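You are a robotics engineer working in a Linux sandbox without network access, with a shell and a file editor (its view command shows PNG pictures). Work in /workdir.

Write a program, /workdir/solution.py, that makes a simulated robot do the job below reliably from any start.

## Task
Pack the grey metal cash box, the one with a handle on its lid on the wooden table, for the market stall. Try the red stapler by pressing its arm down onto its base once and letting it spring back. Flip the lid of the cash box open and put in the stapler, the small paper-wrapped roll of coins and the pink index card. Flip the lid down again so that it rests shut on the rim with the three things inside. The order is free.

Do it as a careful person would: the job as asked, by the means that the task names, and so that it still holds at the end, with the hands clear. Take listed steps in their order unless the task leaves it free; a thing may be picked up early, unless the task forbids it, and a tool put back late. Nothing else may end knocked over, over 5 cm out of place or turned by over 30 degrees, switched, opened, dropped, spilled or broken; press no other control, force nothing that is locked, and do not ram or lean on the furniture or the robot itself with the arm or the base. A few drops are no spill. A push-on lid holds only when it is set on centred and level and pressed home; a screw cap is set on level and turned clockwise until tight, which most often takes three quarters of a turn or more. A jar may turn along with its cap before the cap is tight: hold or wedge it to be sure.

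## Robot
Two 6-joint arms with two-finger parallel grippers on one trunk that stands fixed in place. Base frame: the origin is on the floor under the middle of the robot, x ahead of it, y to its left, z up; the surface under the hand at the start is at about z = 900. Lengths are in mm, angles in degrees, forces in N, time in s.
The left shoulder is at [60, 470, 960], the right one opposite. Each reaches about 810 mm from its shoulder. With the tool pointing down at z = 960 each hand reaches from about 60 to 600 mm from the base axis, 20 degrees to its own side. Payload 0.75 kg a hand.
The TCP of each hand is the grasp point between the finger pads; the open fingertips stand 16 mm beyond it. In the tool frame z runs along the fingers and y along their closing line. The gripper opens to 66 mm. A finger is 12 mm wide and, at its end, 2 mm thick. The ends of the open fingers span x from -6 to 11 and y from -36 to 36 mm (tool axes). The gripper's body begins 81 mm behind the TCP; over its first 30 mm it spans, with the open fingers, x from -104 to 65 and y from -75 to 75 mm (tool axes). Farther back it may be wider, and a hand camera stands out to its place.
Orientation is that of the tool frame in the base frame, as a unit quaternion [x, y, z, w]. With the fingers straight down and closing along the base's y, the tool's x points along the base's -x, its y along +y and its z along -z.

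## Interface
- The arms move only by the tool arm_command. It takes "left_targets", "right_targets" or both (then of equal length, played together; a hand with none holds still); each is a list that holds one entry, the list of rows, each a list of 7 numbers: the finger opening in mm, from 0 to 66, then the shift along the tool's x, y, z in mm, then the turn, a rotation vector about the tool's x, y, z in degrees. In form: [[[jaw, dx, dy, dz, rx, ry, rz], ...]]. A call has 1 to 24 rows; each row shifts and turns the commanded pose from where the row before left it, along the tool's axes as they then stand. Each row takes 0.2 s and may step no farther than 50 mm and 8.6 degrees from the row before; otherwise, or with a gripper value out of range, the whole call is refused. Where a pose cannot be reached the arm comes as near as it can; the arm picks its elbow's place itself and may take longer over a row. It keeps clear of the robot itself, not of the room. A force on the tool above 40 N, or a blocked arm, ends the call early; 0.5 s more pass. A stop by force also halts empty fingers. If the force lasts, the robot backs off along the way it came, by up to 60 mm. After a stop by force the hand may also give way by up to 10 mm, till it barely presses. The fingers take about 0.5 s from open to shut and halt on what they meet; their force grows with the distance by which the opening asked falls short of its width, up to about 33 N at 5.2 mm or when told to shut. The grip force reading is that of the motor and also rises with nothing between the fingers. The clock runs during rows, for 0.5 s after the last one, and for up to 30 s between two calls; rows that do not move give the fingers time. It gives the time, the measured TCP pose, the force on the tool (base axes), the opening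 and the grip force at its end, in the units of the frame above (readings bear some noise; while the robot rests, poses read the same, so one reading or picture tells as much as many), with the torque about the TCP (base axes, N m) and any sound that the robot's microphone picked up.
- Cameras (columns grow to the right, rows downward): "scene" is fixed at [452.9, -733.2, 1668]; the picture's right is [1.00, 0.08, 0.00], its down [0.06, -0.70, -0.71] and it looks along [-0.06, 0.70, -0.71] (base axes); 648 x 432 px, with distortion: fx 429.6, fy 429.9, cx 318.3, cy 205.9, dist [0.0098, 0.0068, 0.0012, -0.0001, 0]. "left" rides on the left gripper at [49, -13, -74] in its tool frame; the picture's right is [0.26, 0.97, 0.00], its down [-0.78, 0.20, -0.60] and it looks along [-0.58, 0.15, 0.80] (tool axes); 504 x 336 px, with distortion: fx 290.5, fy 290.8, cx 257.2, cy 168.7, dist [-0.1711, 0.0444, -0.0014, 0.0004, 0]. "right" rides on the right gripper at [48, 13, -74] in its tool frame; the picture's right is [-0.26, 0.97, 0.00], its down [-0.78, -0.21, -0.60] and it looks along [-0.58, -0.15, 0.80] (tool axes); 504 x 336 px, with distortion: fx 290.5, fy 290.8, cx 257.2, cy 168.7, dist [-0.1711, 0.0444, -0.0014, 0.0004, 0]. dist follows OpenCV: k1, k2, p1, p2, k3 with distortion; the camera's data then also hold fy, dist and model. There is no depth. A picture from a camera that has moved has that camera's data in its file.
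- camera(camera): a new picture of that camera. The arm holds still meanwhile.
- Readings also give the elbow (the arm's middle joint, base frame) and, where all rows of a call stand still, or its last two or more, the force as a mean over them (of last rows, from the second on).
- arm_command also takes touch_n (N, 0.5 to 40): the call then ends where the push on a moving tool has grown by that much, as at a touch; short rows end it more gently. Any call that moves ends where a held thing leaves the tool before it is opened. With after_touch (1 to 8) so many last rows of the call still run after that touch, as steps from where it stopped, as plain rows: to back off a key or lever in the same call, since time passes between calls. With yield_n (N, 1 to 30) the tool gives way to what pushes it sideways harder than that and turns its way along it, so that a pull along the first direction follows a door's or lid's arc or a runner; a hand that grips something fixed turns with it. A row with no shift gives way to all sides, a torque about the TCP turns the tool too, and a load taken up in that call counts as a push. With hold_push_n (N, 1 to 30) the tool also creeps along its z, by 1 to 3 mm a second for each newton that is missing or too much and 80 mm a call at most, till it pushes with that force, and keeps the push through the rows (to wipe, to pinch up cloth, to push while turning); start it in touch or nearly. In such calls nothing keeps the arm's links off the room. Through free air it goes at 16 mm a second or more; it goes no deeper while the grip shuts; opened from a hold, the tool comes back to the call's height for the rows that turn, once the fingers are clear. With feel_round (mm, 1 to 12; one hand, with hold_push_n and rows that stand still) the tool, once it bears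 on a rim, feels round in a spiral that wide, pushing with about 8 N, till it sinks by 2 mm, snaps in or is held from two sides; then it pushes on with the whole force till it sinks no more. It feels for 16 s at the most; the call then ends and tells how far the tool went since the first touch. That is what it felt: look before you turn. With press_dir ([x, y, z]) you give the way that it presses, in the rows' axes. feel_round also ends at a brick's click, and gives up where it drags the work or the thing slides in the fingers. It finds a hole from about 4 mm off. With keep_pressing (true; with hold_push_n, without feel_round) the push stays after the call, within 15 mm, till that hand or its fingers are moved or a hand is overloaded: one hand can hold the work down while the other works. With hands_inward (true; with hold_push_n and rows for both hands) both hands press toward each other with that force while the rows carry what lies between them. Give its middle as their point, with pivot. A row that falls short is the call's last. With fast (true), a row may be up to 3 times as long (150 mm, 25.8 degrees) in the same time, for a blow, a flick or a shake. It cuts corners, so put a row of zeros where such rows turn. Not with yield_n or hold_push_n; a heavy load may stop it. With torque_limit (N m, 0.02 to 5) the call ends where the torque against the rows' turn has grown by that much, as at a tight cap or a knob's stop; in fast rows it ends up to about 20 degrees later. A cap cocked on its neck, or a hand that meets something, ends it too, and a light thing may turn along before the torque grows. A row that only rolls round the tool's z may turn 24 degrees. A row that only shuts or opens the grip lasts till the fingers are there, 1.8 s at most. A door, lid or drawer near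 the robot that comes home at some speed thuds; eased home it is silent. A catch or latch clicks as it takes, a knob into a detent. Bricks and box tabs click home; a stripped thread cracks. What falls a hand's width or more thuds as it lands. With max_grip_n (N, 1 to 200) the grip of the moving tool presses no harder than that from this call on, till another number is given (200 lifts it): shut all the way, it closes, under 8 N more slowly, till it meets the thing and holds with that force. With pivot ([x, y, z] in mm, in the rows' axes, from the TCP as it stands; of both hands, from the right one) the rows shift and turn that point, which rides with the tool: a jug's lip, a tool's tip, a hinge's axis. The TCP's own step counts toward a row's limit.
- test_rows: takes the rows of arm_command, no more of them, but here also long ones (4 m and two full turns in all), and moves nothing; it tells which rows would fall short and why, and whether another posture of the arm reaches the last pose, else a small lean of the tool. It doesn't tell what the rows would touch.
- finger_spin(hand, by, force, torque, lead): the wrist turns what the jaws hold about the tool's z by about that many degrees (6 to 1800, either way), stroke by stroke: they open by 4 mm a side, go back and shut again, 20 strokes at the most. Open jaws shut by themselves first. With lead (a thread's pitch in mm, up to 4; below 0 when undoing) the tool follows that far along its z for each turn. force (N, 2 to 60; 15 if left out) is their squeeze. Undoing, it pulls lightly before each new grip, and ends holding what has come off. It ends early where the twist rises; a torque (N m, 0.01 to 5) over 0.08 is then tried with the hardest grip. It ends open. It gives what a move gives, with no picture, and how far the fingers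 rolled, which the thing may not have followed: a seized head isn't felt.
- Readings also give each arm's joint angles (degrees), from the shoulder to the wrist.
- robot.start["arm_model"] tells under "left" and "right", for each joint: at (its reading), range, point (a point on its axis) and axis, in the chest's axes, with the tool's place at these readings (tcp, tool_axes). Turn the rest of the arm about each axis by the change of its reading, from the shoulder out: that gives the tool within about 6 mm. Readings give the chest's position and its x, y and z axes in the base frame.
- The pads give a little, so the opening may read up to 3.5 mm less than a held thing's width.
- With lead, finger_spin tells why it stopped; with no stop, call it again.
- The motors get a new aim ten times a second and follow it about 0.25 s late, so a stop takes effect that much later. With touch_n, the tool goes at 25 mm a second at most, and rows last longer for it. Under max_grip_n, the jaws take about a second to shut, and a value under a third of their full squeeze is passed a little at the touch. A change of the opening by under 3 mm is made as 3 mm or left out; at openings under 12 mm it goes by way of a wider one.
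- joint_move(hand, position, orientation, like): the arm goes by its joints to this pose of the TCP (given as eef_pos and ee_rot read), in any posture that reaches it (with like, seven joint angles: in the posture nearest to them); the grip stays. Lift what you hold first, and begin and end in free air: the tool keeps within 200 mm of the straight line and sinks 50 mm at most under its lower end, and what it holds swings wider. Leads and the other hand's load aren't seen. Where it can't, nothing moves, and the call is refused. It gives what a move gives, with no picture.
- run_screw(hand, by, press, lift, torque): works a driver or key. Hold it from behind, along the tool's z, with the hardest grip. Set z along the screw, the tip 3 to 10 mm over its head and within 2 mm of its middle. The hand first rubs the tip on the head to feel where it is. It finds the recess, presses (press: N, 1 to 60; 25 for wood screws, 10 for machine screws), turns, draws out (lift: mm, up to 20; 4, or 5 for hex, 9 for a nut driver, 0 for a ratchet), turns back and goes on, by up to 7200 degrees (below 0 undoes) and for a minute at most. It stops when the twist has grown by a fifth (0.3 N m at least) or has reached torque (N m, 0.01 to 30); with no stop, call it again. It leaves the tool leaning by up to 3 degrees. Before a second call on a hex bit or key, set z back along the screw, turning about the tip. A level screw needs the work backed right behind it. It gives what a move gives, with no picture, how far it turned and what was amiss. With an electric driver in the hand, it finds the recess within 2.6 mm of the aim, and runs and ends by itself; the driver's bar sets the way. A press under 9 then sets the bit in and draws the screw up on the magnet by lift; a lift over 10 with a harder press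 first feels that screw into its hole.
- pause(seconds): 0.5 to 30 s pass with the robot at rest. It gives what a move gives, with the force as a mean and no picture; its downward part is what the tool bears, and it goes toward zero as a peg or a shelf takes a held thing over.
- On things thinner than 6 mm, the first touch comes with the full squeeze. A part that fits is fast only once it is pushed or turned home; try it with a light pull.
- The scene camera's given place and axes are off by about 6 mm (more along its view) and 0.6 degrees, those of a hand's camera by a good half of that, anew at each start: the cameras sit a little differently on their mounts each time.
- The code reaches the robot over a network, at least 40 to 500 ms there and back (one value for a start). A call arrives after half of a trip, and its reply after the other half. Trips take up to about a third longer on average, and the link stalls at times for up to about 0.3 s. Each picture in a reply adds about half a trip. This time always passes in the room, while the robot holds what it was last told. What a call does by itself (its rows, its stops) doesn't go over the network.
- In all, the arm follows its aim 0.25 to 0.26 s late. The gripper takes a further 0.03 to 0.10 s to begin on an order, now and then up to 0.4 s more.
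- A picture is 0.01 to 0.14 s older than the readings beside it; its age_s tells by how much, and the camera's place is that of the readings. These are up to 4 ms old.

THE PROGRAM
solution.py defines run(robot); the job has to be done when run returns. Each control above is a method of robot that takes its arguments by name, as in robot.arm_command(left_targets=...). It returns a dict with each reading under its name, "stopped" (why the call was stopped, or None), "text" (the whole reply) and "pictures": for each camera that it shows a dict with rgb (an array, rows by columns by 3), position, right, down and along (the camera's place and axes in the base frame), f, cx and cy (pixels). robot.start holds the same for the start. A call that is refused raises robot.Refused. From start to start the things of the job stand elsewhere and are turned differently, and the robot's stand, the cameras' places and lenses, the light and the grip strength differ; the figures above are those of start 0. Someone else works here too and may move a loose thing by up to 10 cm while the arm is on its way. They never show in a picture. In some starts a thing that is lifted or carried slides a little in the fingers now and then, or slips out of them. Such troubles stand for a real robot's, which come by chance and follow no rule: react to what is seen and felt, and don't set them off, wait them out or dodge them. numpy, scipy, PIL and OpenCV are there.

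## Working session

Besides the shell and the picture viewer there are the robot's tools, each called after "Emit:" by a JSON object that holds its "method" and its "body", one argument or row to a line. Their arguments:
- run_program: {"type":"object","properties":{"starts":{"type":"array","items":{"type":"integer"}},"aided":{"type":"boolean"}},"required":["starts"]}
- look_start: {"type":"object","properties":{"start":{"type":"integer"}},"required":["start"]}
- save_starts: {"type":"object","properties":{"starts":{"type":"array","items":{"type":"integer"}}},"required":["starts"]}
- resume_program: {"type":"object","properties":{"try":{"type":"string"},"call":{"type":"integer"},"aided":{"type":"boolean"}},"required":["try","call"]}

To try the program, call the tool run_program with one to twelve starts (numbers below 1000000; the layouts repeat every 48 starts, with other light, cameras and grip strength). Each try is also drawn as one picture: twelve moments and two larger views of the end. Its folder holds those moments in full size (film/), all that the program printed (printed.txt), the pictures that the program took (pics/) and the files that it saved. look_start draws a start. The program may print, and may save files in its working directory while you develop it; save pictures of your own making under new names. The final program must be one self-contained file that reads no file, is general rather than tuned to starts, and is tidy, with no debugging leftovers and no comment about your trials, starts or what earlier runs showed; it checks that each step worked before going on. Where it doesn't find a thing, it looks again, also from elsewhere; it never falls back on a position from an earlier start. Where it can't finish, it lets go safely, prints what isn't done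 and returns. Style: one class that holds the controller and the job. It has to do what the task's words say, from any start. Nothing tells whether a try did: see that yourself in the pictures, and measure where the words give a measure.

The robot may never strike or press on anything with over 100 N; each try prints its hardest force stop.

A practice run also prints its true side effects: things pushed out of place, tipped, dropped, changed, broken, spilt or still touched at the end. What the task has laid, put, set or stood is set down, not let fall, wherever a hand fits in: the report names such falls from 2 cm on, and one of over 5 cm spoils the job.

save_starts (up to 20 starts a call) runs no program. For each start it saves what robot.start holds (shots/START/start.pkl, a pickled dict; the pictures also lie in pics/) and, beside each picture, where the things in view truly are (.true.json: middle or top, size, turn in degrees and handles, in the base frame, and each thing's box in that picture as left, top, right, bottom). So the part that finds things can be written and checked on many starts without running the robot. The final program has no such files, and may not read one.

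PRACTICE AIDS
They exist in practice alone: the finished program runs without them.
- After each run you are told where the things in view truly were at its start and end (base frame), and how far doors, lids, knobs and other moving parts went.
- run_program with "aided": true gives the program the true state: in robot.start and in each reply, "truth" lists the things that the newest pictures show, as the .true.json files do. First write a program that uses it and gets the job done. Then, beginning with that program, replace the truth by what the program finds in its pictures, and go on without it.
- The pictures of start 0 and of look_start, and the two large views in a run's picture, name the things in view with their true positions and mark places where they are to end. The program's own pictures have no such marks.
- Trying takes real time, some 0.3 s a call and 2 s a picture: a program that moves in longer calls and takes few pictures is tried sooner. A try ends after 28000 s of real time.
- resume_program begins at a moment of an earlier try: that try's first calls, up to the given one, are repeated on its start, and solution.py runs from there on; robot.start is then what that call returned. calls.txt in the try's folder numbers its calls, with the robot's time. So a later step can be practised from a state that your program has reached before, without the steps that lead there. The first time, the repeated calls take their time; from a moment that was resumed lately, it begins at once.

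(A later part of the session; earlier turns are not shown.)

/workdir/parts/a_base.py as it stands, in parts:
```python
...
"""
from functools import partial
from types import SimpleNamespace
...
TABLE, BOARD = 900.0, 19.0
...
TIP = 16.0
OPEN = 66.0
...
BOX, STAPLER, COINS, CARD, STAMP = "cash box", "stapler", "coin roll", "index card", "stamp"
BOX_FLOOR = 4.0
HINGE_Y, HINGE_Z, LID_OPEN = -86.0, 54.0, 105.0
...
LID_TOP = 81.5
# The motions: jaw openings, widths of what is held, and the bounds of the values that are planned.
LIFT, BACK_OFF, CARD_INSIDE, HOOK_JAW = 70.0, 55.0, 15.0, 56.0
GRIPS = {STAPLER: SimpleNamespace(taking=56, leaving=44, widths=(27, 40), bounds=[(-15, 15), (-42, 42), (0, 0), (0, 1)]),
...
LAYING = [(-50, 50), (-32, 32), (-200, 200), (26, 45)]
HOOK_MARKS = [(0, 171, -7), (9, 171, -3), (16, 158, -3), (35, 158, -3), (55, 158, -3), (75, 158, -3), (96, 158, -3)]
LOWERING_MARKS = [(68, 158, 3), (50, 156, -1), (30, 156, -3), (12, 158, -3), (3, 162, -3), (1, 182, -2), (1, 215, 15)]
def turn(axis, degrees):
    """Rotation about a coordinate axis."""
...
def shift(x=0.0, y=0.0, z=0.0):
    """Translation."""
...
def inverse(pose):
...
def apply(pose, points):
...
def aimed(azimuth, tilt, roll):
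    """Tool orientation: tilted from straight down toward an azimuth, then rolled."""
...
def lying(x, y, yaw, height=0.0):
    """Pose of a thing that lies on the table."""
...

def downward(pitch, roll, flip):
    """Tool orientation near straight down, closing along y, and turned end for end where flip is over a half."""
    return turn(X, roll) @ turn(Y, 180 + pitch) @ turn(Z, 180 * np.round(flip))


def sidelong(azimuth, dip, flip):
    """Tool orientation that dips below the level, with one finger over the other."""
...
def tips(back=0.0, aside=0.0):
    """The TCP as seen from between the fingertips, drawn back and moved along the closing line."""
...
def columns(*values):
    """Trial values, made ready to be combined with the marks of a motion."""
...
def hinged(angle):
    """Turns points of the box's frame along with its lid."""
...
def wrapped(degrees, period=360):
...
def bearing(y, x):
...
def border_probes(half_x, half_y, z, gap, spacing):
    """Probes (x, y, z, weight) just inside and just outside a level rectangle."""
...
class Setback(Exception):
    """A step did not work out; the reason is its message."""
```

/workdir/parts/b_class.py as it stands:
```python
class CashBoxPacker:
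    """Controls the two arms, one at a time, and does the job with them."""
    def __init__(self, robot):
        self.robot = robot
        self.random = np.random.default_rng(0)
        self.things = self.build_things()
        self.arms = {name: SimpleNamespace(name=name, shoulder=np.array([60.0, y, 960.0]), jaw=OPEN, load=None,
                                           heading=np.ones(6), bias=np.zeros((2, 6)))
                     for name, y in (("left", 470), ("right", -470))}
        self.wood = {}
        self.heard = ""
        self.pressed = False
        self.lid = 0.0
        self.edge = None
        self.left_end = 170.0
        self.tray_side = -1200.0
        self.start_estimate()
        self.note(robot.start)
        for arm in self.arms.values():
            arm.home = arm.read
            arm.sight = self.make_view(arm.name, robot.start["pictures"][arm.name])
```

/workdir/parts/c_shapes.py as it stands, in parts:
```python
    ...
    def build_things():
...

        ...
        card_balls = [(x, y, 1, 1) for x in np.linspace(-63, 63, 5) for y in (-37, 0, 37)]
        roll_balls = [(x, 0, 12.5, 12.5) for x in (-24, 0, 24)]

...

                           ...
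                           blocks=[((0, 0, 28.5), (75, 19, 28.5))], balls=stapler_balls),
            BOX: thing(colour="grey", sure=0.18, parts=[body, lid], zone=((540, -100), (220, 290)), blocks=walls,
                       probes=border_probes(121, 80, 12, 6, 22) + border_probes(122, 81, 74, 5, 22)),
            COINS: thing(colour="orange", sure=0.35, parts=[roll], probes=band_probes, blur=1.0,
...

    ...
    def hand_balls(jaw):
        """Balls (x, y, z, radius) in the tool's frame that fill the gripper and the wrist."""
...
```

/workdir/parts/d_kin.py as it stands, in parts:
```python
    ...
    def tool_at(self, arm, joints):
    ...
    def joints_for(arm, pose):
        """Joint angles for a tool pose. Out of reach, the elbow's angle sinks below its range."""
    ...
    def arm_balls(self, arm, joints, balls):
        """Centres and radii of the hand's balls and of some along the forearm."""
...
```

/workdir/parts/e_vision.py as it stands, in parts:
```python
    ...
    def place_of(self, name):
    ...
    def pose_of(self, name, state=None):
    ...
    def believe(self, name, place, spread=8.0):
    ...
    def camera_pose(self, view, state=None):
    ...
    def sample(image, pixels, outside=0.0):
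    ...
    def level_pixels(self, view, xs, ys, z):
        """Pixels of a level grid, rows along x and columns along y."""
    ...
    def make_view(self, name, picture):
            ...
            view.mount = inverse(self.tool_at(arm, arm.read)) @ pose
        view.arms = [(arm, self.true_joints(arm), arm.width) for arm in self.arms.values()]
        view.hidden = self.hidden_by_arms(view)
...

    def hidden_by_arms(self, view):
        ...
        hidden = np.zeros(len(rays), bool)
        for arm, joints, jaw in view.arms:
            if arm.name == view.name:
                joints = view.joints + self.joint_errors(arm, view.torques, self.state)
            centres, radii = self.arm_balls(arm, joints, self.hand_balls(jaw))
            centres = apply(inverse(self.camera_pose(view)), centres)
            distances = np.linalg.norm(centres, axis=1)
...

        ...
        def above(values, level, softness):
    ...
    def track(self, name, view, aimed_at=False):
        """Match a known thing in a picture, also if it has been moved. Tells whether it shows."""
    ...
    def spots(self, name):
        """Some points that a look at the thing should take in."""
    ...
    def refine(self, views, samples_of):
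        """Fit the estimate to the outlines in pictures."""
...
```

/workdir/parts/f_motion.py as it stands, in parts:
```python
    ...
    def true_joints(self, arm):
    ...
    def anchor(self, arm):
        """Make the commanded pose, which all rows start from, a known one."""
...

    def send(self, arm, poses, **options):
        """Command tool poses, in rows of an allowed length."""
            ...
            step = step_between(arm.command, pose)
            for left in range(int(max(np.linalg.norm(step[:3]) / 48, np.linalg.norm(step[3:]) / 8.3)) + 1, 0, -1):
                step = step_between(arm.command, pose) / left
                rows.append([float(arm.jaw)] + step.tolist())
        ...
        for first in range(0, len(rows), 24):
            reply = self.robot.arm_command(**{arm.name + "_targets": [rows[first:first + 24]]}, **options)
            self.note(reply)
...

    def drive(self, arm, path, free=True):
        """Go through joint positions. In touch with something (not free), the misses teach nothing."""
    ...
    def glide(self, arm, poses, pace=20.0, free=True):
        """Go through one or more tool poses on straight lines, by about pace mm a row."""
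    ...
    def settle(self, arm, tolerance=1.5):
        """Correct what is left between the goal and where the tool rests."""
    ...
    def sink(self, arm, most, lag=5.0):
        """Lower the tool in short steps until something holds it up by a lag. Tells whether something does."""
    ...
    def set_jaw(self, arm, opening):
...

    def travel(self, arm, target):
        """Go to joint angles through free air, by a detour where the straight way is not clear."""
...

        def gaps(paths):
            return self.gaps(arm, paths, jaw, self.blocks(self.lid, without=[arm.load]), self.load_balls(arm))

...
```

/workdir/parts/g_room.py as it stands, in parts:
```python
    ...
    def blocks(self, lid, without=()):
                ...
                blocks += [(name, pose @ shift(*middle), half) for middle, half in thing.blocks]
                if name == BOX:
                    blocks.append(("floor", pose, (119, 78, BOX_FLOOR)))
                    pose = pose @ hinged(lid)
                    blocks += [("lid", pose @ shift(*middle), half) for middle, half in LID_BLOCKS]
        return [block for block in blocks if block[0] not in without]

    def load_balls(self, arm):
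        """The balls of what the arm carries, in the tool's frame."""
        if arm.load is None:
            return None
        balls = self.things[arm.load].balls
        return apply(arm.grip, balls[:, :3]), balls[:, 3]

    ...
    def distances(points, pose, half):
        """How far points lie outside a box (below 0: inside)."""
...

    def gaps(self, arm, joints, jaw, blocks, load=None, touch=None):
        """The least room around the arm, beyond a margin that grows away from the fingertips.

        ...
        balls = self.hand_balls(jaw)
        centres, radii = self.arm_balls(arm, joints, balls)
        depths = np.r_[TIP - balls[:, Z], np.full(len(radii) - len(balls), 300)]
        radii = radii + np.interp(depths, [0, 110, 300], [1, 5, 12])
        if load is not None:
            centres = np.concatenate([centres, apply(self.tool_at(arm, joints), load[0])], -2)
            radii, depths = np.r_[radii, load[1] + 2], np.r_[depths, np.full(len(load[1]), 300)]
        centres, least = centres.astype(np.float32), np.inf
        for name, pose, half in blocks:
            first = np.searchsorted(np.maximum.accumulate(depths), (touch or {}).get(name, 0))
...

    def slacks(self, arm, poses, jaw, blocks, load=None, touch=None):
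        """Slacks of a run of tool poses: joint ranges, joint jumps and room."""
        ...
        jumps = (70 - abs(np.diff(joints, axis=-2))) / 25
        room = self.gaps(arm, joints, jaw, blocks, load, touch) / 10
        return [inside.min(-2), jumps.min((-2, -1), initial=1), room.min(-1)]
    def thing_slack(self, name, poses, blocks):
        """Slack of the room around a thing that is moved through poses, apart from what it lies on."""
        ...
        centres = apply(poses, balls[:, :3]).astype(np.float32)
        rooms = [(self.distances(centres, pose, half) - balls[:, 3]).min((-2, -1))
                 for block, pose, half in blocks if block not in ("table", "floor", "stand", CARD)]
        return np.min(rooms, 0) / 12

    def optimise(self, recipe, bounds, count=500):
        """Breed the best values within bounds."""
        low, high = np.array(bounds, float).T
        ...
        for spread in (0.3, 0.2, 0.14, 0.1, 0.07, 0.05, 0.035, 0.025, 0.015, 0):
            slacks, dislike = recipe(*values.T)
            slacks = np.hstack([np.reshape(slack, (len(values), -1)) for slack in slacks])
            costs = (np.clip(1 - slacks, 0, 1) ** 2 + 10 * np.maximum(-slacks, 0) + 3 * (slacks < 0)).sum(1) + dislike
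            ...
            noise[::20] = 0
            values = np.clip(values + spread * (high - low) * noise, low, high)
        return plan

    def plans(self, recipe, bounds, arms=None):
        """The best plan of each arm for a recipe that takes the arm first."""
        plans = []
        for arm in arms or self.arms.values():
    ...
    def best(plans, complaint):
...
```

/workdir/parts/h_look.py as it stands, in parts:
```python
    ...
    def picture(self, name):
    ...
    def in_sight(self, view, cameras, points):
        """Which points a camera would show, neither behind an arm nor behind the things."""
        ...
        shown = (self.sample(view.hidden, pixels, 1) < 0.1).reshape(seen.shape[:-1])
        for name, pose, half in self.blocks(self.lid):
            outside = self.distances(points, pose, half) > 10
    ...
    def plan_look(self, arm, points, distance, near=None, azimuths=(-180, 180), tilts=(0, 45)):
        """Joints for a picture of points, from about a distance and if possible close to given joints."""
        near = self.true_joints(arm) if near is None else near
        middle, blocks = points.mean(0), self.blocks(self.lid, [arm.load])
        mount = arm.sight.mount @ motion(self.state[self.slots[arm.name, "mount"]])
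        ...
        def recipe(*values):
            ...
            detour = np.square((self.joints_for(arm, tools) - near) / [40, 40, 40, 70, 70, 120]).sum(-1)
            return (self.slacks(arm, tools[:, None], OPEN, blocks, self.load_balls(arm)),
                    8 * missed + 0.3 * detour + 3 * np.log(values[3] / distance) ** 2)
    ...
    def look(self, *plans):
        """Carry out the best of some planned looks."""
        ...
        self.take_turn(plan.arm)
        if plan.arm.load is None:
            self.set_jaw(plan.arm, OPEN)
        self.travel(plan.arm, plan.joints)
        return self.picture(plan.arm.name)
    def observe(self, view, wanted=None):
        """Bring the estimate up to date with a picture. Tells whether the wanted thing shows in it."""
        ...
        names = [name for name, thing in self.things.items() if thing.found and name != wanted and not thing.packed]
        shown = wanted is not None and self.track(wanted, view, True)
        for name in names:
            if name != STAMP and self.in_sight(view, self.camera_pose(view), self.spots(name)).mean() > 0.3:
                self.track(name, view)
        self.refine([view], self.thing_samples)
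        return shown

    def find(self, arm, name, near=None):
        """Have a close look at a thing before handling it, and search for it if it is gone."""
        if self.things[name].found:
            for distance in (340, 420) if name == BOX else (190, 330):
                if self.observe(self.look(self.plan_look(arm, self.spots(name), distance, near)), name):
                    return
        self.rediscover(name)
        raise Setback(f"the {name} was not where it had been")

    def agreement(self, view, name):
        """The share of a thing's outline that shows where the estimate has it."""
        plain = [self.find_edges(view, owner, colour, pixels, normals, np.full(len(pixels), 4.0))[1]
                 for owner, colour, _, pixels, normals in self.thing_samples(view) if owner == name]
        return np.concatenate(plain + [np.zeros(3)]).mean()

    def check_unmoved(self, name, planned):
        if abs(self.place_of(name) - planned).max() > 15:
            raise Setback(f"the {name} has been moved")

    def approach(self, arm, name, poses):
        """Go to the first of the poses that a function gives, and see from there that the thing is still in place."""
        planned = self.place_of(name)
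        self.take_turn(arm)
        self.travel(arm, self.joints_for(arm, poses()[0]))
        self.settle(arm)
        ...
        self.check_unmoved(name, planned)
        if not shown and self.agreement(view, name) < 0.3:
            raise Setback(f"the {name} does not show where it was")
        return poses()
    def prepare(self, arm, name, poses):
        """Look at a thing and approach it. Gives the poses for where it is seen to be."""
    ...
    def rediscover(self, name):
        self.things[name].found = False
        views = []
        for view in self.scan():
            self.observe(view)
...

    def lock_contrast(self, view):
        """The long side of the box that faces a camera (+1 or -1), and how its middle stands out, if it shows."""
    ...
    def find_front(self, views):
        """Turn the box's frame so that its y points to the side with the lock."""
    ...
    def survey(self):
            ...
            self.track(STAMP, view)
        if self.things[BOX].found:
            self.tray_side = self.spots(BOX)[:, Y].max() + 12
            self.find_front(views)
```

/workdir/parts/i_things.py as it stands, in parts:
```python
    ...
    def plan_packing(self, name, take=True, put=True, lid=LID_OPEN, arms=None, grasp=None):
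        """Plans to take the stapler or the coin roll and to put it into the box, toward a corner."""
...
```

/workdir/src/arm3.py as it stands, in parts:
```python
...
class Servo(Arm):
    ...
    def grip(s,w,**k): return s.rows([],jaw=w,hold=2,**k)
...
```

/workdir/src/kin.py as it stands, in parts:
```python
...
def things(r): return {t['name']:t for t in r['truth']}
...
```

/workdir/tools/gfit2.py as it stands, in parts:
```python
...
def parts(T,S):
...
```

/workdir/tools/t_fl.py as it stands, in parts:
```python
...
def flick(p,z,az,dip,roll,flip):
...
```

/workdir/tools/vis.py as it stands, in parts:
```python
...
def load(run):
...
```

Emit:
{"method": "resume_program", "body": {
  "try": "027_start504",
  "call": 19,
  "aided": true
}}

```text
start 504: the program ran to its end; ended at 222 s after 95 calls; force stops 0; side effects: cash box was pushed out of place; picture: runs/035_start504/film.png
truly, at the start (base frame, mm): stapler arm middle [433.0, 118.0, 941.0], turned to -0.0 degrees (shut 0.0, open 9.0); cash box lid middle [490.0, -80.0, 976.0], turned to -0.0 degrees (shut 0.0, open 105.0); stapler middle [434.0, 117.0, 916.0], turned 138.0 degrees; cash box middle [490.0, -78.0, 926.0], turned -3.0 degrees; coin roll middle [410.0, -239.0, 912.0], turned 27.0 degrees; index card middle [437.0, 279.0, 901.0], turned 164.0 degrees; rubber stamp middle [400.0, -330.0, 939.0], turned 90.0 degrees; postal scale tare button middle [384.0, -615.0, 919.0], slid to -0.0 (shut 0.0, open 2.0); postal scale middle [470.0, -560.0, 909.0], turned -90.0 degrees; microwave door middle [56.0, -658.0, 1001.0], turned to 0.0 degrees (shut 0.0, open 100.0); outgoing parcel middle [500.0, -800.0, 934.0], turned 90.0 degrees
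truly, at the end (base frame, mm): stapler arm middle [442.0, 159.0, 941.0], turned to -0.0 degrees (shut 0.0, open 9.0); cash box lid middle [525.0, 41.0, 976.0], turned to -0.0 degrees (shut 0.0, open 105.0); stapler middle [443.0, 159.0, 916.0], turned 172.0 degrees; cash box middle [526.0, 43.0, 927.0], turned -4.0 degrees; coin roll middle [408.0, -236.0, 912.0], turned 33.0 degrees; index card middle [437.0, 279.0, 901.0], turned 164.0 degrees; rubber stamp middle [400.0, -330.0, 939.0], turned 90.0 degrees; badge press ram middle [755.0, -260.0, 1046.0], slid to -0.0 (shut 0.0, open 75.0); badge press middle [800.0, -260.0, 995.0], turned -90.0 degrees
truly, parts that move: stapler arm turns from 0 (shut) to 9 (open) degrees: -0 at the start, -0 to -0 on the way, -0 at the end; cash box lid turns from 0 (shut) to 105 (open) degrees: -0 at the start, -0 to 15.4 on the way, -0 at the end; postal scale tare button slides from 0 (shut) to 2 (open) mm: -0 at the start, -0 to -0 on the way, -0 at the end; microwave door turns from 0 (shut) to 100 (open) degrees: 0 at the start, 0 to 0 on the way, 0 at the end; badge press ram slides from 0 (shut) to 75 (open) mm: -0 at the start, -0 to -0 on the way, -0 at the end; badge press hand lever turns from 0 (shut) to 85 (open) degrees: -0 at the start, -0 to -0 on the way, -0 at the end
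plain POP(83,23|-9) POP(83,23|-8)
pre15 POP(82,23|-11) POP(83,23|-10)
pre15 in8 POP(82,22|-12) POP(83,22|-6)
pre15 y79 POP(79,20|-5) POP(80,22|-7)
pre15 a125 POP(80,21|-5) tip(81,22|-3)
pre28 a125 no(80,24|-2) POP(82,20|-2)
jaw a125 tip(81,21|-5) tip(80,22|-5)
z18 a125 no(87,17|-10) tip(86,17|-11)
```

```bash
cd /workdir
python3 tools/mm.py 2 1 $(ls runs/035_start504/pics/*right.png | tail -1) runs/034_start504/pics/039_right.png
```

```text
(no output)
```

View /workdir/view/v.png

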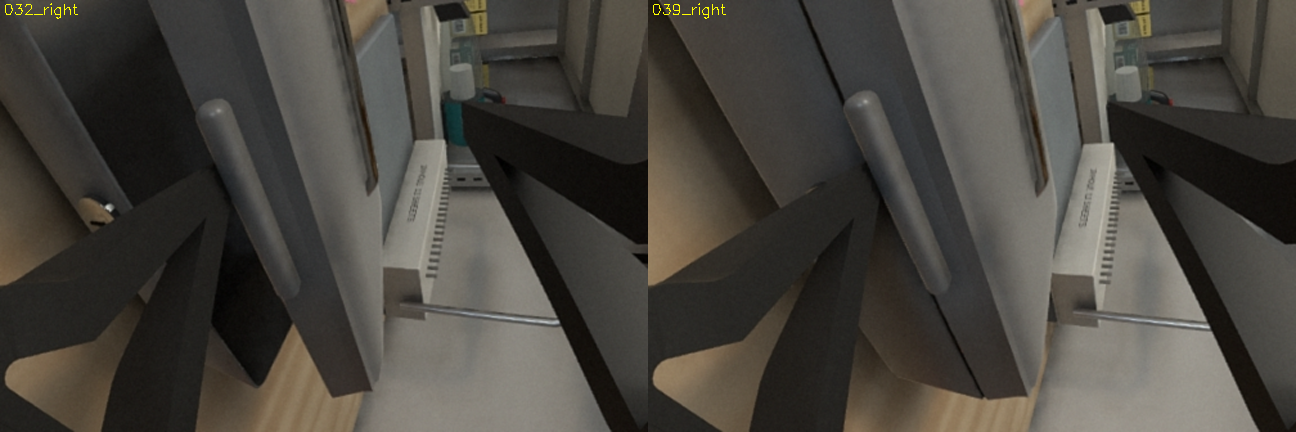

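```bash
cd /workdir; cp -r parts /tmp/parts_old; cat > parts/k_lid.py <<'E'

    # ------------------------------------------------------------ box and lid
    # The lid's catch may hold more than the box weighs, so the lid is flicked up by its lip,
    # against the box's inertia. A box whose lip is out of reach is turned for the time being.

    def clear_of_tray(self, x, y, yaw):
        """The pose of the box at a place, moved aside as far as sliding it there takes."""
        extent = 125 * abs(np.sin(np.radians(yaw))) + 84 * abs(np.cos(np.radians(yaw)))
        return lying(x, np.minimum(y, self.tray_side - extent - CIRCLE - 3), yaw)

    def box_way(self, goal, shares):
        change = goal - self.place_of(BOX)
        change[2] = wrapped(change[2])
        return self.clear_of_tray(*(self.place_of(BOX) + shares[:, None] * change).T)

    @staticmethod
    def handle_poses(boxes, backs, along, pitch, flip):
        """Tool poses at the handle, for poses of the box and distances of the fingertips from the lid."""
        along, pitch, flip = columns(along, pitch, flip)
        height = LID_TOP + 5 * abs(np.sin(np.radians(pitch)))
        return boxes @ shift(along, 0, height) @ downward(pitch, 0, flip) @ tips(np.array(backs))

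    def plan_slide(self, goal, without):
        boxes = self.box_way(goal, np.array([0, 0, 0.25, 0.5, 0.75, 1, 1]))
        blocks = self.blocks(0, [BOX, *without])

        def recipe(arm, along, pitch, flip):
            poses = self.handle_poses(boxes, [30, 0, 0, 0, 0, 0, 30], along, pitch, flip)
            room = self.thing_slack(BOX, boxes[2:], [block for block in blocks if block[0] in self.things])
            slacks = self.slacks(arm, poses, 30, blocks) + [np.full(len(along), room)]
            return slacks, (along / 30) ** 2 + (pitch / 80) ** 2

        return self.plans(recipe, [(-18, 18), (-62, 62), (0, 1)])

    def slide_box(self, goal):
        """Bring the shut box to a place by its handle. The pinch can turn it only while it slides, so it circles."""
        plan = self.clear_way(partial(self.plan_slide, goal), "the cash box cannot be turned")
        arm = plan.arm
        poses = self.prepare(arm, BOX, lambda: self.handle_poses(self.pose_of(BOX), [28, 0], *plan.values))
        self.set_jaw(arm, 30)
        self.glide(arm, shift(z=12) @ poses[1])
        self.settle(arm, 1.0)
        self.sink(arm, 21, 3)
        self.grip(arm, "handle", (5, 12))
        grasp = inverse(self.pose_of(BOX)) @ self.tool(arm)
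        spin = wrapped(goal[2] - self.place_of(BOX)[2])
        count = int(abs(spin) / 1.4) + 4
        rows = np.arange(1, count + 9)
        radius = CIRCLE * np.clip(np.minimum(rows, rows[-1] - rows) / 3, 0, 1) * (abs(spin) > 3)
        angle = np.radians(60 * rows) * np.sign(spin)
        circles = shift(radius * np.cos(angle), radius * np.sin(angle), 3)
        way = circles @ self.box_way(goal, np.minimum(rows / count, 1)) @ grasp
        try:
            self.drive(arm, self.joints_for(arm, way), False)
            self.glide(arm, shift(*(way[-1] - self.tool(arm))[:2, 3]) @ way[-1], free=False)
        finally:
            self.believe(BOX, place_in(self.tool(arm) @ inverse(grasp)), 12)
        self.set_jaw(arm, 30)
        self.back_off(arm)
        self.find(arm, BOX)

    @staticmethod
    def rim_poses(box, marks, along, azimuth, dip, high_azimuth, high_dip, flip):
        """Tool poses with the lower fingertip at marks: a lid angle, a radius and a height over the lid's rim."""
        along, azimuth, dip, high_azimuth, high_dip, flip = columns(along, azimuth, dip, high_azimuth, high_dip, flip)
        angle, radius, height = np.transpose(marks)
        share = np.clip((angle - 10) / 60, 0, 1)
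        point = hinged(angle) @ shift(along, HINGE_Y + radius, HINGE_Z + height) @ turn(X, -angle)
        leaning = sidelong(azimuth + share * (high_azimuth - azimuth) - 90, dip + share * (high_dip - dip), flip)
        return box @ point @ leaning @ tips(0, (2 * np.round(flip) - 1) * OPEN / 2)

    def lid_slacks(self, arm, box, poses, angles, without):
        """Slacks of tool poses at the box, with its lid at as many angles. The fingers may touch both."""
        slacks = self.slacks(arm, poses, OPEN, self.blocks(0, [BOX, *without]), touch={"table": 40, "tray": 12})
        balls = self.hand_balls(OPEN)
        balls = balls[TIP - balls[:, Z] > 60]
        for part, middle, half in ((box, 27, (125, 84, 27)), (box @ hinged(angles), 67, (125, 87, 15))):
            room = self.distances(apply(inverse(part) @ poses, balls[:, :3]), shift(z=middle), half) - balls[:, 3]
            slacks.append((room.min((-2, -1)) - 3) / 10)
        return slacks

    def flick_poses(self, box, azimuth, *values):
        poses = self.rim_poses(box, FLICK_MARKS, np.where(azimuth < 0, 21, -21), azimuth, *values)
        return np.concatenate([poses, poses[..., -1:, :, :] @ shift(z=-BACK_OFF)], -3)

    def plan_flick(self, without, turning=False):
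        """Plans to open the lid. Their first value is the turn of the box that they ask for."""
        angles = np.r_[np.array(FLICK_MARKS)[:, 0].clip(0, 90), LID_OPEN]

        def recipe(arm, spin, azimuth, dip, high_azimuth, *values):
            box = self.turned_box(spin[:, None]) if turning else self.pose_of(BOX)
            poses = self.flick_poses(box, azimuth, dip, high_azimuth, *values)
            dislike = (azimuth / 35) ** 2 + ((dip - 15) / 20) ** 2 + (high_azimuth / 90) ** 2 + (spin / 70) ** 2
            return self.lid_slacks(arm, box, poses, angles, without), dislike

        return self.plans(recipe, [(-85 * turning, 85 * turning), (-42, 42), (15, 22), (-55, 55), (5, 35), (0, 1)])

    def turned_box(self, spin):
        x, y, yaw = self.place_of(BOX)
        return self.clear_of_tray(x - np.clip(x - self.edge - 170, 0, 30), y, yaw + spin)

    def face_box(self):
        """Turn the box where its lip cannot well be reached as it stands."""
        costs = [plan.cost for plan in self.plan_flick(self.loose()) if plan.slack >= 0]
        if min(costs, default=np.inf) > 3:
            plan = self.best(self.plan_flick(self.loose(), True), "the lid is out of reach")
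            if plan.cost < min(costs, default=np.inf) - 1.5:
                self.slide_box(place_in(self.turned_box(plan.values[0])))

    def gap_shows(self, view):
        """Whether the dark inside shows over the front wall, as it does under a raised lid."""
        lights = []
        for heights in ((62, 68, 74), (34, 40, 46)):
            points = np.array([(x, 82, z) for x in np.arange(-100, 101, 8) for z in heights if abs(x) > 18])
            pixels = self.pixels(view, apply(inverse(self.camera_pose(view)) @ self.pose_of(BOX), points))[None]
            clear = self.sample(view.hidden, pixels, 1) < 0.1
            lights.append(np.median(self.sample(view.maps["light"], pixels)[clear]) if clear.sum() > 5 else np.nan)
        return lights[0] < lights[1] - 0.3

    def flick(self, arm, rest, strength):
        """One quick stroke up and back to a resting pose. Its first row takes up the shoulder's friction."""
        axes = self.pose_of(BOX)[:3, :3]
        offset = axes.T @ (rest - self.tool_at(arm, arm.goal))[:3, 3]
        marks = [(0, 0, 15), (0, -4, 15 + strength), offset, offset]
        self.send(arm, [shift(*axes @ mark) @ arm.command for mark in marks], fast=True)
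        arm.goal = self.true_joints(arm)
        if np.linalg.norm((arm.command - arm.measured)[:3, 3]) > 45:
            self.anchor(arm)
        self.believe(BOX, place_in(self.pose_of(BOX) @ shift(y=-6)), 4)

    def open_lid(self):
        self.face_box()
        for name in self.loose():
            if not any(plan.slack >= 0 for plan in self.plan_packing(name, put=False)):
                self.set_aside(name)
        plan = self.clear_way(self.plan_flick, "the lid is out of reach")
        arm = plan.arm

        def poses():
            return self.flick_poses(self.pose_of(BOX), *plan.values[1:])

        self.prepare(arm, BOX, poses)
        self.glide(arm, poses()[1])
        self.settle(arm)
        self.glide(arm, poses()[2], 4, False)
        self.heard = ""
        self.flick(arm, poses()[4], self.flick_strength)
        if not self.gap_shows(self.picture(arm.name)):
            self.flick_strength = 120 if "click" in self.heard else 149
            self.glide(arm, self.rim_poses(self.pose_of(BOX), [(0, 166, 2)], 21, *plan.values[1:]), 8, False)
            raise Setback("the lid did not come up")
        self.lid = LID_OPEN
        self.glide(arm, poses()[5:-1], 14, False)
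        self.glide(arm, poses()[-1], free=False)
        self.inspect(arm)
        if not self.lid:
            raise Setback("the lid did not stay open")

    def pull_poses(self, along, azimuth, dip, top_azimuth, top_dip, flip):
        """Tool poses that pinch the open lid's front wall, pull it over and lower it on the lower finger."""
        box, angles = self.pose_of(BOX), PULL_ANGLES
        wide, azimuths, dips, flips = columns(along, top_azimuth, top_dip, flip)
        point = hinged(angles) @ shift(wide, HINGE_Y + 168, HINGE_Z + 13) @ turn(X, 0.65 * (angles - LID_OPEN) - angles)
        pulls = box @ point @ sidelong(azimuths - 90, dips, flips) @ tips(np.array([BACK_OFF, 0, 0, 0]))
        lowering = self.rim_poses(box, LOWERING_MARKS, along, azimuth, dip, top_azimuth, 12, flip)
        return np.concatenate([pulls, lowering], -3)

    def plan_pull(self):
        angles = np.r_[PULL_ANGLES, np.array(LOWERING_MARKS)[:, 0]]

        def recipe(arm, along, azimuth, dip, top_azimuth, top_dip, flip):
            poses = self.pull_poses(along, azimuth, dip, top_azimuth, top_dip, flip)
            dislike = np.square([azimuth / 70, top_azimuth / 60, (top_dip - 15) / 40, (abs(along) - 70) / 30]).sum(0)
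            return self.lid_slacks(arm, self.pose_of(BOX), poses, angles, PACKED), dislike

        return self.plans(recipe, [(-95, 95), (-50, 50), (18, 30), (-50, 50), (-5, 30), (0, 1)])

    def shut_lid(self):
        plan = self.best(self.plan_pull(), "the open lid is out of reach")
        arm = plan.arm
        poses = self.prepare(arm, BOX, partial(self.pull_poses, *plan.values))
        self.set_jaw(arm, 44)
        self.glide(arm, poses[1] @ shift(z=-25))
        self.settle(arm)
        self.glide(arm, poses[1], 8)
        self.grip(arm, "lid", (2, 10))
        self.lid, self.heard = 0.0, ""
        self.glide(arm, poses[2:4], 12, False)
        arm.jaw = OPEN
        self.glide(arm, poses[4], 5, False)
        self.glide(arm, poses[5:-3], 14)
        self.glide(arm, poses[-3], 6)
        self.glide(arm, poses[-2], 4, False)
        self.glide(arm, poses[-1], free=False)
        self.latched = "click" in self.heard
        self.inspect(arm)
        if self.lid:
            raise Setback("the lid is still open")

    def press_home(self):
        """Press the lid down where its catch was not heard to take."""
        def poses(x, *leaning):
            return self.pose_of(BOX) @ shift(*columns(x), 50, [LID_TOP + 30, LID_TOP]) @ aimed(*columns(*leaning)) @ tips()

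        def recipe(arm, x, azimuth, tilt, roll):
            return self.slacks(arm, poses(x, azimuth, tilt, roll), 0, self.blocks(0), touch={"lid": 30}), (tilt / 45) ** 2

        plan = self.best(self.plans(recipe, [(-90, 90), (-180, 180), (0, 55), (-200, 200)]), "the lid is out of reach")
        over, on = self.prepare(plan.arm, BOX, partial(poses, *plan.values))
        self.set_jaw(plan.arm, 0)
        self.glide(plan.arm, shift(z=10) @ on)
        self.sink(plan.arm, 36, 14)
        self.latched = (self.tool(plan.arm) - on)[Z, 3] < 6
        self.glide(plan.arm, over, free=False)
        if not self.latched:
            raise Setback("the lid does not rest on the rim")

    def box_is_home(self):
        x, y, yaw = self.place_of(BOX) - self.box_home
        return np.hypot(x, y) < 18 and abs(wrapped(yaw)) < 10
E
cat > parts/l_job.py <<'E'

    # -------------------------------------------------------------------- job

    def steps_left(self):
        """What is still to do, in order: a description and the method that does it."""
        steps = [] if self.pressed else [("try the stapler", self.try_stapler)]
        waiting = [name for name in PACKED if not self.things[name].packed]
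        steps += [(f"put the {name} in", partial(self.pack, name)) for name in waiting]
        if self.lid:
            steps.append(("shut the lid", self.shut_lid))
        elif not self.latched:
            steps.append(("press the lid home", self.press_home))
        if not self.box_is_home():
            steps.append(("put the cash box back in its place", partial(self.slide_box, self.box_home)))
        return steps

    def pack(self, name):
        if not self.lid:
            self.open_lid()
        if name == CARD:
            self.pack_card()
        else:
            self.pack_thing(name)

    def recover(self):
        """Get the hands empty and clear after a setback, and see how the box stands."""
        for arm in self.arms.values():
            if arm.load and self.holds(arm):
                self.set_down(arm)
            if arm.load:
                self.let_go(arm)
            if abs(arm.read - arm.home).max() > 8:
                self.set_jaw(arm, max(arm.jaw, min(arm.width + 16, OPEN)))
                self.back_off(arm)
        if self.things[BOX].found and self.edge:
            self.inspect()

    def attempt(self, action):
        """Tells what went wrong with an action, if anything."""
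        try:
            action()
        except (Setback, self.robot.Refused) as setback:
            return str(setback)
        return None

    def park(self):
        for arm in self.arms.values():
            self.travel(arm, arm.home)

    def work(self):
        for arm in self.arms.values():
            self.anchor(arm)
        if all(self.attempt(self.survey) for _ in range(3)):
            self.attempt(self.park)
            print("Nothing is done: the cash box or the table's edge was not found.")
            return
        tries = Counter()
        while steps := [step for step in self.steps_left() if tries[step[0]] < MOST_TRIES]:
            description, action = steps[0]
            tries[description] += 1
            if reason := self.attempt(action):
                print(f"Could not yet {description}: {reason}.")
                self.attempt(self.recover)
        if self.attempt(self.park):
            self.attempt(self.recover)
        for description, _ in self.steps_left():
            print(f"Not done: {description}.")


def run(robot):
    CashBoxPacker(robot).work()
E
python3 - <<'E'
def sub(f,*pairs):
    s=open('parts/'+f).read()
    for a,b in zip(pairs[::2],pairs[1::2]):
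        assert s.count(a)==1,(f,a,s.count(a)); s=s.replace(a,b)
    open('parts/'+f,'w').write(s)
sub('a_base.py','from functools','from collections import Counter\nfrom functools',
 'BOX_FLOOR = 4.0','PACKED = (CARD, COINS, STAPLER)\nBOX_FLOOR = 4.0',
 'LIFT, BACK_OFF, CARD_INSIDE, HOOK_JAW = 70.0, 55.0, 15.0, 56.0','LIFT, BACK_OFF, CARD_INSIDE, CIRCLE, MOST_TRIES = 70.0, 55.0, 15.0, 17.0, 10',
 'HOOK_MARKS = [(0, 171, -7), (9, 171, -3), (16, 158, -3), (35, 158, -3), (55, 158, -3), (75, 158, -3), (96, 158, -3)]',
 'FLICK_MARKS = [(0, 211, 6), (0, 186, -32), (0, 167, -32), (0, 163, 125), (0, 150, 41),\n               (35, 158, -3), (55, 158, -3), (75, 158, -3), (96, 158, -3)]\nPULL_ANGLES = np.array([LID_OPEN, LID_OPEN, 88, 70])',
 'def downward(','def place_in(pose):\n    """The x, y and yaw of a pose."""\n    return np.array([pose[X, 3], pose[Y, 3], bearing(pose[Y, X], pose[X, X])])\n\n\ndef downward(')
sub('b_class.py','        self.lid = 0.0\n','        self.lid = 0.0\n        self.latched = True\n        self.flick_strength = 149\n        self.box_home = np.zeros(3)\n        self.swept = []\n')
sub('c_shapes.py','        roll_balls =','        box_balls = [(x, y, 30, 16) for x, y, _, inside in border_probes(125, 84, 0, 8, 22) if inside > 0]\n        roll_balls =',
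 'zone=((540, -100), (220, 290)), blocks=walls,','zone=((540, -100), (220, 290)),\n                       blocks=walls, balls=box_balls + [(x, y, 30, 16) for x in (-117, 117) for y in (-76, 76)],')
sub('e_vision.py','view.arms = [(arm, self.true_joints(arm), arm.width) for arm in self.arms.values()]','view.arms = [(arm, self.true_joints(arm), arm.width, self.load_balls(arm)) for arm in self.arms.values()]',
 'for arm, joints, jaw in view.arms:','for arm, joints, jaw, load in view.arms:',
 '            centres, radii = self.arm_balls(arm, joints, self.hand_balls(jaw))\n','            balls = np.vstack([self.hand_balls(jaw), np.maximum(load, [-np.inf] * 3 + [24])])\n            centres, radii = self.arm_balls(arm, joints, balls)\n',
 '            "dark":','            "cool": above(-warmth, 0.12, 0.16),\n            "dark":')
sub('f_motion.py','def send(self, arm, poses, **options):','def send(self, arm, poses, fast=False):',
 '''            for left in range(int(max(np.linalg.norm(step[:3]) / 48, np.linalg.norm(step[3:]) / 8.3)) + 1, 0, -1):
''','''            length = max(np.linalg.norm(step[:3]) / 49.9, np.linalg.norm(step[3:]) / 8.3) / (3 if fast else 1)
            for left in range(int(length) + 1, 0, -1):
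''','[rows[first:first + 24]]}, **options)','[rows[first:first + 24]]}, fast=fast)',
 '''    def travel(self''','''    def grip(self, arm, name, widths):
        self.set_jaw(arm, 0)
        if not widths[0] <= arm.width <= widths[1]:
            raise Setback(f"the fingers missed the {name}")

    def back_off(self, arm):
        """Draw the tool back along its fingers, or straight up where the arm cannot do that."""
        tool = self.tool(arm)
        if self.attempt(partial(self.glide, arm, tool @ shift(z=-40), free=False)):
            self.glide(arm, shift(z=40) @ tool, free=False)

    def travel(self''',
 'return self.gaps(arm, paths, jaw, self.blocks(self.lid, without=[arm.load]), self.load_balls(arm))','return self.gaps(arm, paths, jaw, self.blocks(self.lid))')
sub('g_room.py','''        if arm.load is None:
            return None
        balls = self.things[arm.load].balls
        return apply(arm.grip, balls[:, :3]), balls[:, 3]''','''        if arm.load is None:
            return np.zeros((0, 4))
        balls = self.things[arm.load].balls
        return np.c_[apply(arm.grip, balls[:, :3]), balls[:, 3]]''',
 'def gaps(self, arm, joints, jaw, blocks, load=None, touch=None):','def gaps(self, arm, joints, jaw, blocks, touch=None, load=np.zeros((0, 4))):',
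 '''        centres, radii = self.arm_balls(arm, joints, balls)
''','''        centres, radii = self.arm_balls(arm, joints, np.vstack([balls, load]))
''','''        radii = radii + np.interp(depths, [0, 110, 300], [1, 5, 12])
        if load is not None:
            centres = np.concatenate([centres, apply(self.tool_at(arm, joints), load[0])], -2)
            radii, depths = np.r_[radii, load[1] + 2], np.r_[depths, np.full(len(load[1]), 300)]
        centres, least = centres.astype(np.float32), np.inf
''','''        depths[len(balls):len(balls) + len(load)] = 30
        radii = radii + np.interp(depths, [0, 110, 300], [1, 5, 12])
        centres, least = centres.astype(np.float32), np.inf
        self.swept.append((centres, radii))
''','def slacks(self, arm, poses, jaw, blocks, load=None, touch=None):','def slacks(self, arm, poses, jaw, blocks, touch=None):',
 'blocks, load, touch) / 10','blocks, touch) / 10',
 '''        rooms = [(self.distances(centres, pose, half) - balls[:, 3]).min((-2, -1))
                 for block, pose, half in blocks if block not in ("table", "floor", "stand", CARD)]
        return np.min(rooms, 0) / 12''','''        self.swept.append((centres, balls[:, 3]))
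        rooms = [(self.distances(centres, pose, half) - balls[:, 3]).min((-2, -1))
                 for block, pose, half in blocks if block not in ("table", "floor", "stand", CARD)]
        return np.min(rooms, 0, initial=12) / 12''',
 '''        """Breed the best values within bounds."""''','''        """Breed the best values within bounds. The plan also holds the balls that its motions sweep."""''',
 '''            slacks, dislike = recipe(*values.T)
''','''            self.swept = []
            slacks, dislike = recipe(*values.T)
''','''(high - low) * noise, low, high)
        return plan''','''(high - low) * noise, low, high)
        self.swept = []
        recipe(*plan.values[:, None])
        plan.swept = np.vstack([np.c_[centres.reshape(-1, 3), np.resize(radii, centres.size // 3)]
                                for centres, radii in self.swept])
        return plan''',
 'blocks.append(("floor", pose, (119, 78, BOX_FLOOR)))','blocks.append(("floor", pose, (119, 78, BOX_FLOOR)))')
sub('f_motion.py','return self.gaps(arm, paths, jaw, self.blocks(self.lid))','return self.gaps(arm, paths, jaw, self.blocks(self.lid), load=self.load_balls(arm))')
s=open('parts/h_look.py').read()
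a=s.index('    def agreement('); b=s.index('    def check_unmoved'); s=s[:a]+s[b:]
open('parts/h_look.py','w').write(s)
sub('h_look.py','self.blocks(self.lid, [arm.load])','self.blocks(self.lid)',
 'return (self.slacks(arm, tools[:, None], OPEN, blocks, self.load_balls(arm)),','return (self.slacks(arm, tools[:, None], OPEN, blocks),',
 '''        if plan.arm.load is None:
            self.set_jaw(plan.arm, OPEN)
''','''        self.set_jaw(plan.arm, OPEN)
''',
 '''        shown = wanted is not None and self.track(wanted, view, True)
''','''        box = self.place_of(BOX)
        shown = wanted is not None and self.track(wanted, view, True)
''','''        self.refine([view], self.thing_samples)
        return shown
''','''        self.refine([view], self.thing_samples)
        self.follow_box(box)
        return shown

    def follow_box(self, expected):
        """Where someone else has moved the box, that is its place from then on."""
        jump = self.place_of(BOX) - expected
        if np.hypot(*jump[:2]) > 28:
            self.box_home = self.box_home + jump

    def inspect(self, arm=None):
        """Look at the box from above: whether its lid is open, and which things lie in it."""
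        floor = np.array([(x, y, 30) for x in np.linspace(-100, 100, 9) for y in np.linspace(-55, 55, 5)])
        points = np.vstack([apply(self.pose_of(BOX), floor), self.spots(BOX)])
        lid, self.lid = self.lid, LID_OPEN
        try:
            view = self.look(*(self.plan_look(each, points, 340, tilts=(0, 30))
                               for each in ([arm] if arm else self.arms.values())))
            shown = self.in_sight(view, self.camera_pose(view), points[:len(floor)])
        finally:
            self.lid = lid
        pixels = self.pixels(view, apply(inverse(self.camera_pose(view)), points[:len(floor)]))
        self.lid = LID_OPEN * (self.sample(view.maps["dark"], pixels[None])[0][shown].mean() > 0.25)
        if not self.observe(view, BOX):
            self.find(self.arms[view.name], BOX)
        return view
''',
 '''        if not shown and self.agreement(view, name) < 0.3:
''','''        if not shown and name != BOX:
''',
 '''        self.things[name].found = False
        views = []
''','''        self.things[name].found = self.things[name].packed = False
        views, expected = [], self.place_of(name)
''','''        if name == BOX:
            self.find_front(views)
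''','''        if name == BOX:
            self.find_front(views)
            self.follow_box(expected)
''',
 '''        if self.things[BOX].found:
            self.tray_side = self.spots(BOX)[:, Y].max() + 12
            self.find_front(views)
''','''        if not self.things[BOX].found:
            raise Setback("the cash box is nowhere to be seen")
        self.measure_tray(views)
        self.find_front(views)
        self.box_home = self.place_of(BOX)
''',
 '''    def lock_contrast(''','''    def measure_tray(self, views):
        """Find how far to the left of the box the bare table goes, up to the next machine's tray."""
        nearest = apply(self.pose_of(BOX), self.things[BOX].parts[0])[:, Y].max() + 25
        xs, ys = self.edge + np.arange(215.0, 330, 5), nearest + np.arange(0.0, 120, 2)
        bare = np.zeros(len(ys), bool)
        for view in views:
            pixels = self.level_pixels(view, xs, ys, TABLE)
            bare |= (self.sample(np.maximum(view.maps["cool"], view.hidden), pixels, 1) < 0.3).mean(0) > 0.7
        self.tray_side = ys[bare].max(initial=nearest)

    def lock_contrast(''')
E
cat > /tmp/sub.py <<'E'
def sub(f,*pairs):
    s=open('/workdir/parts/'+f).read()
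    for a,b in zip(pairs[::2],pairs[1::2]):
        assert s.count(a)==1,(f,a,s.count(a)); s=s.replace(a,b)
    open('/workdir/parts/'+f,'w').write(s)
E
cp /tmp/sub.py tools/sub.py; grep -n "without" parts/g_room.py
```

```text
5:    def blocks(self, lid, without=()):
20:            if thing.found and name not in without:
27:        return [block for block in blocks if block[0] not in without]
```

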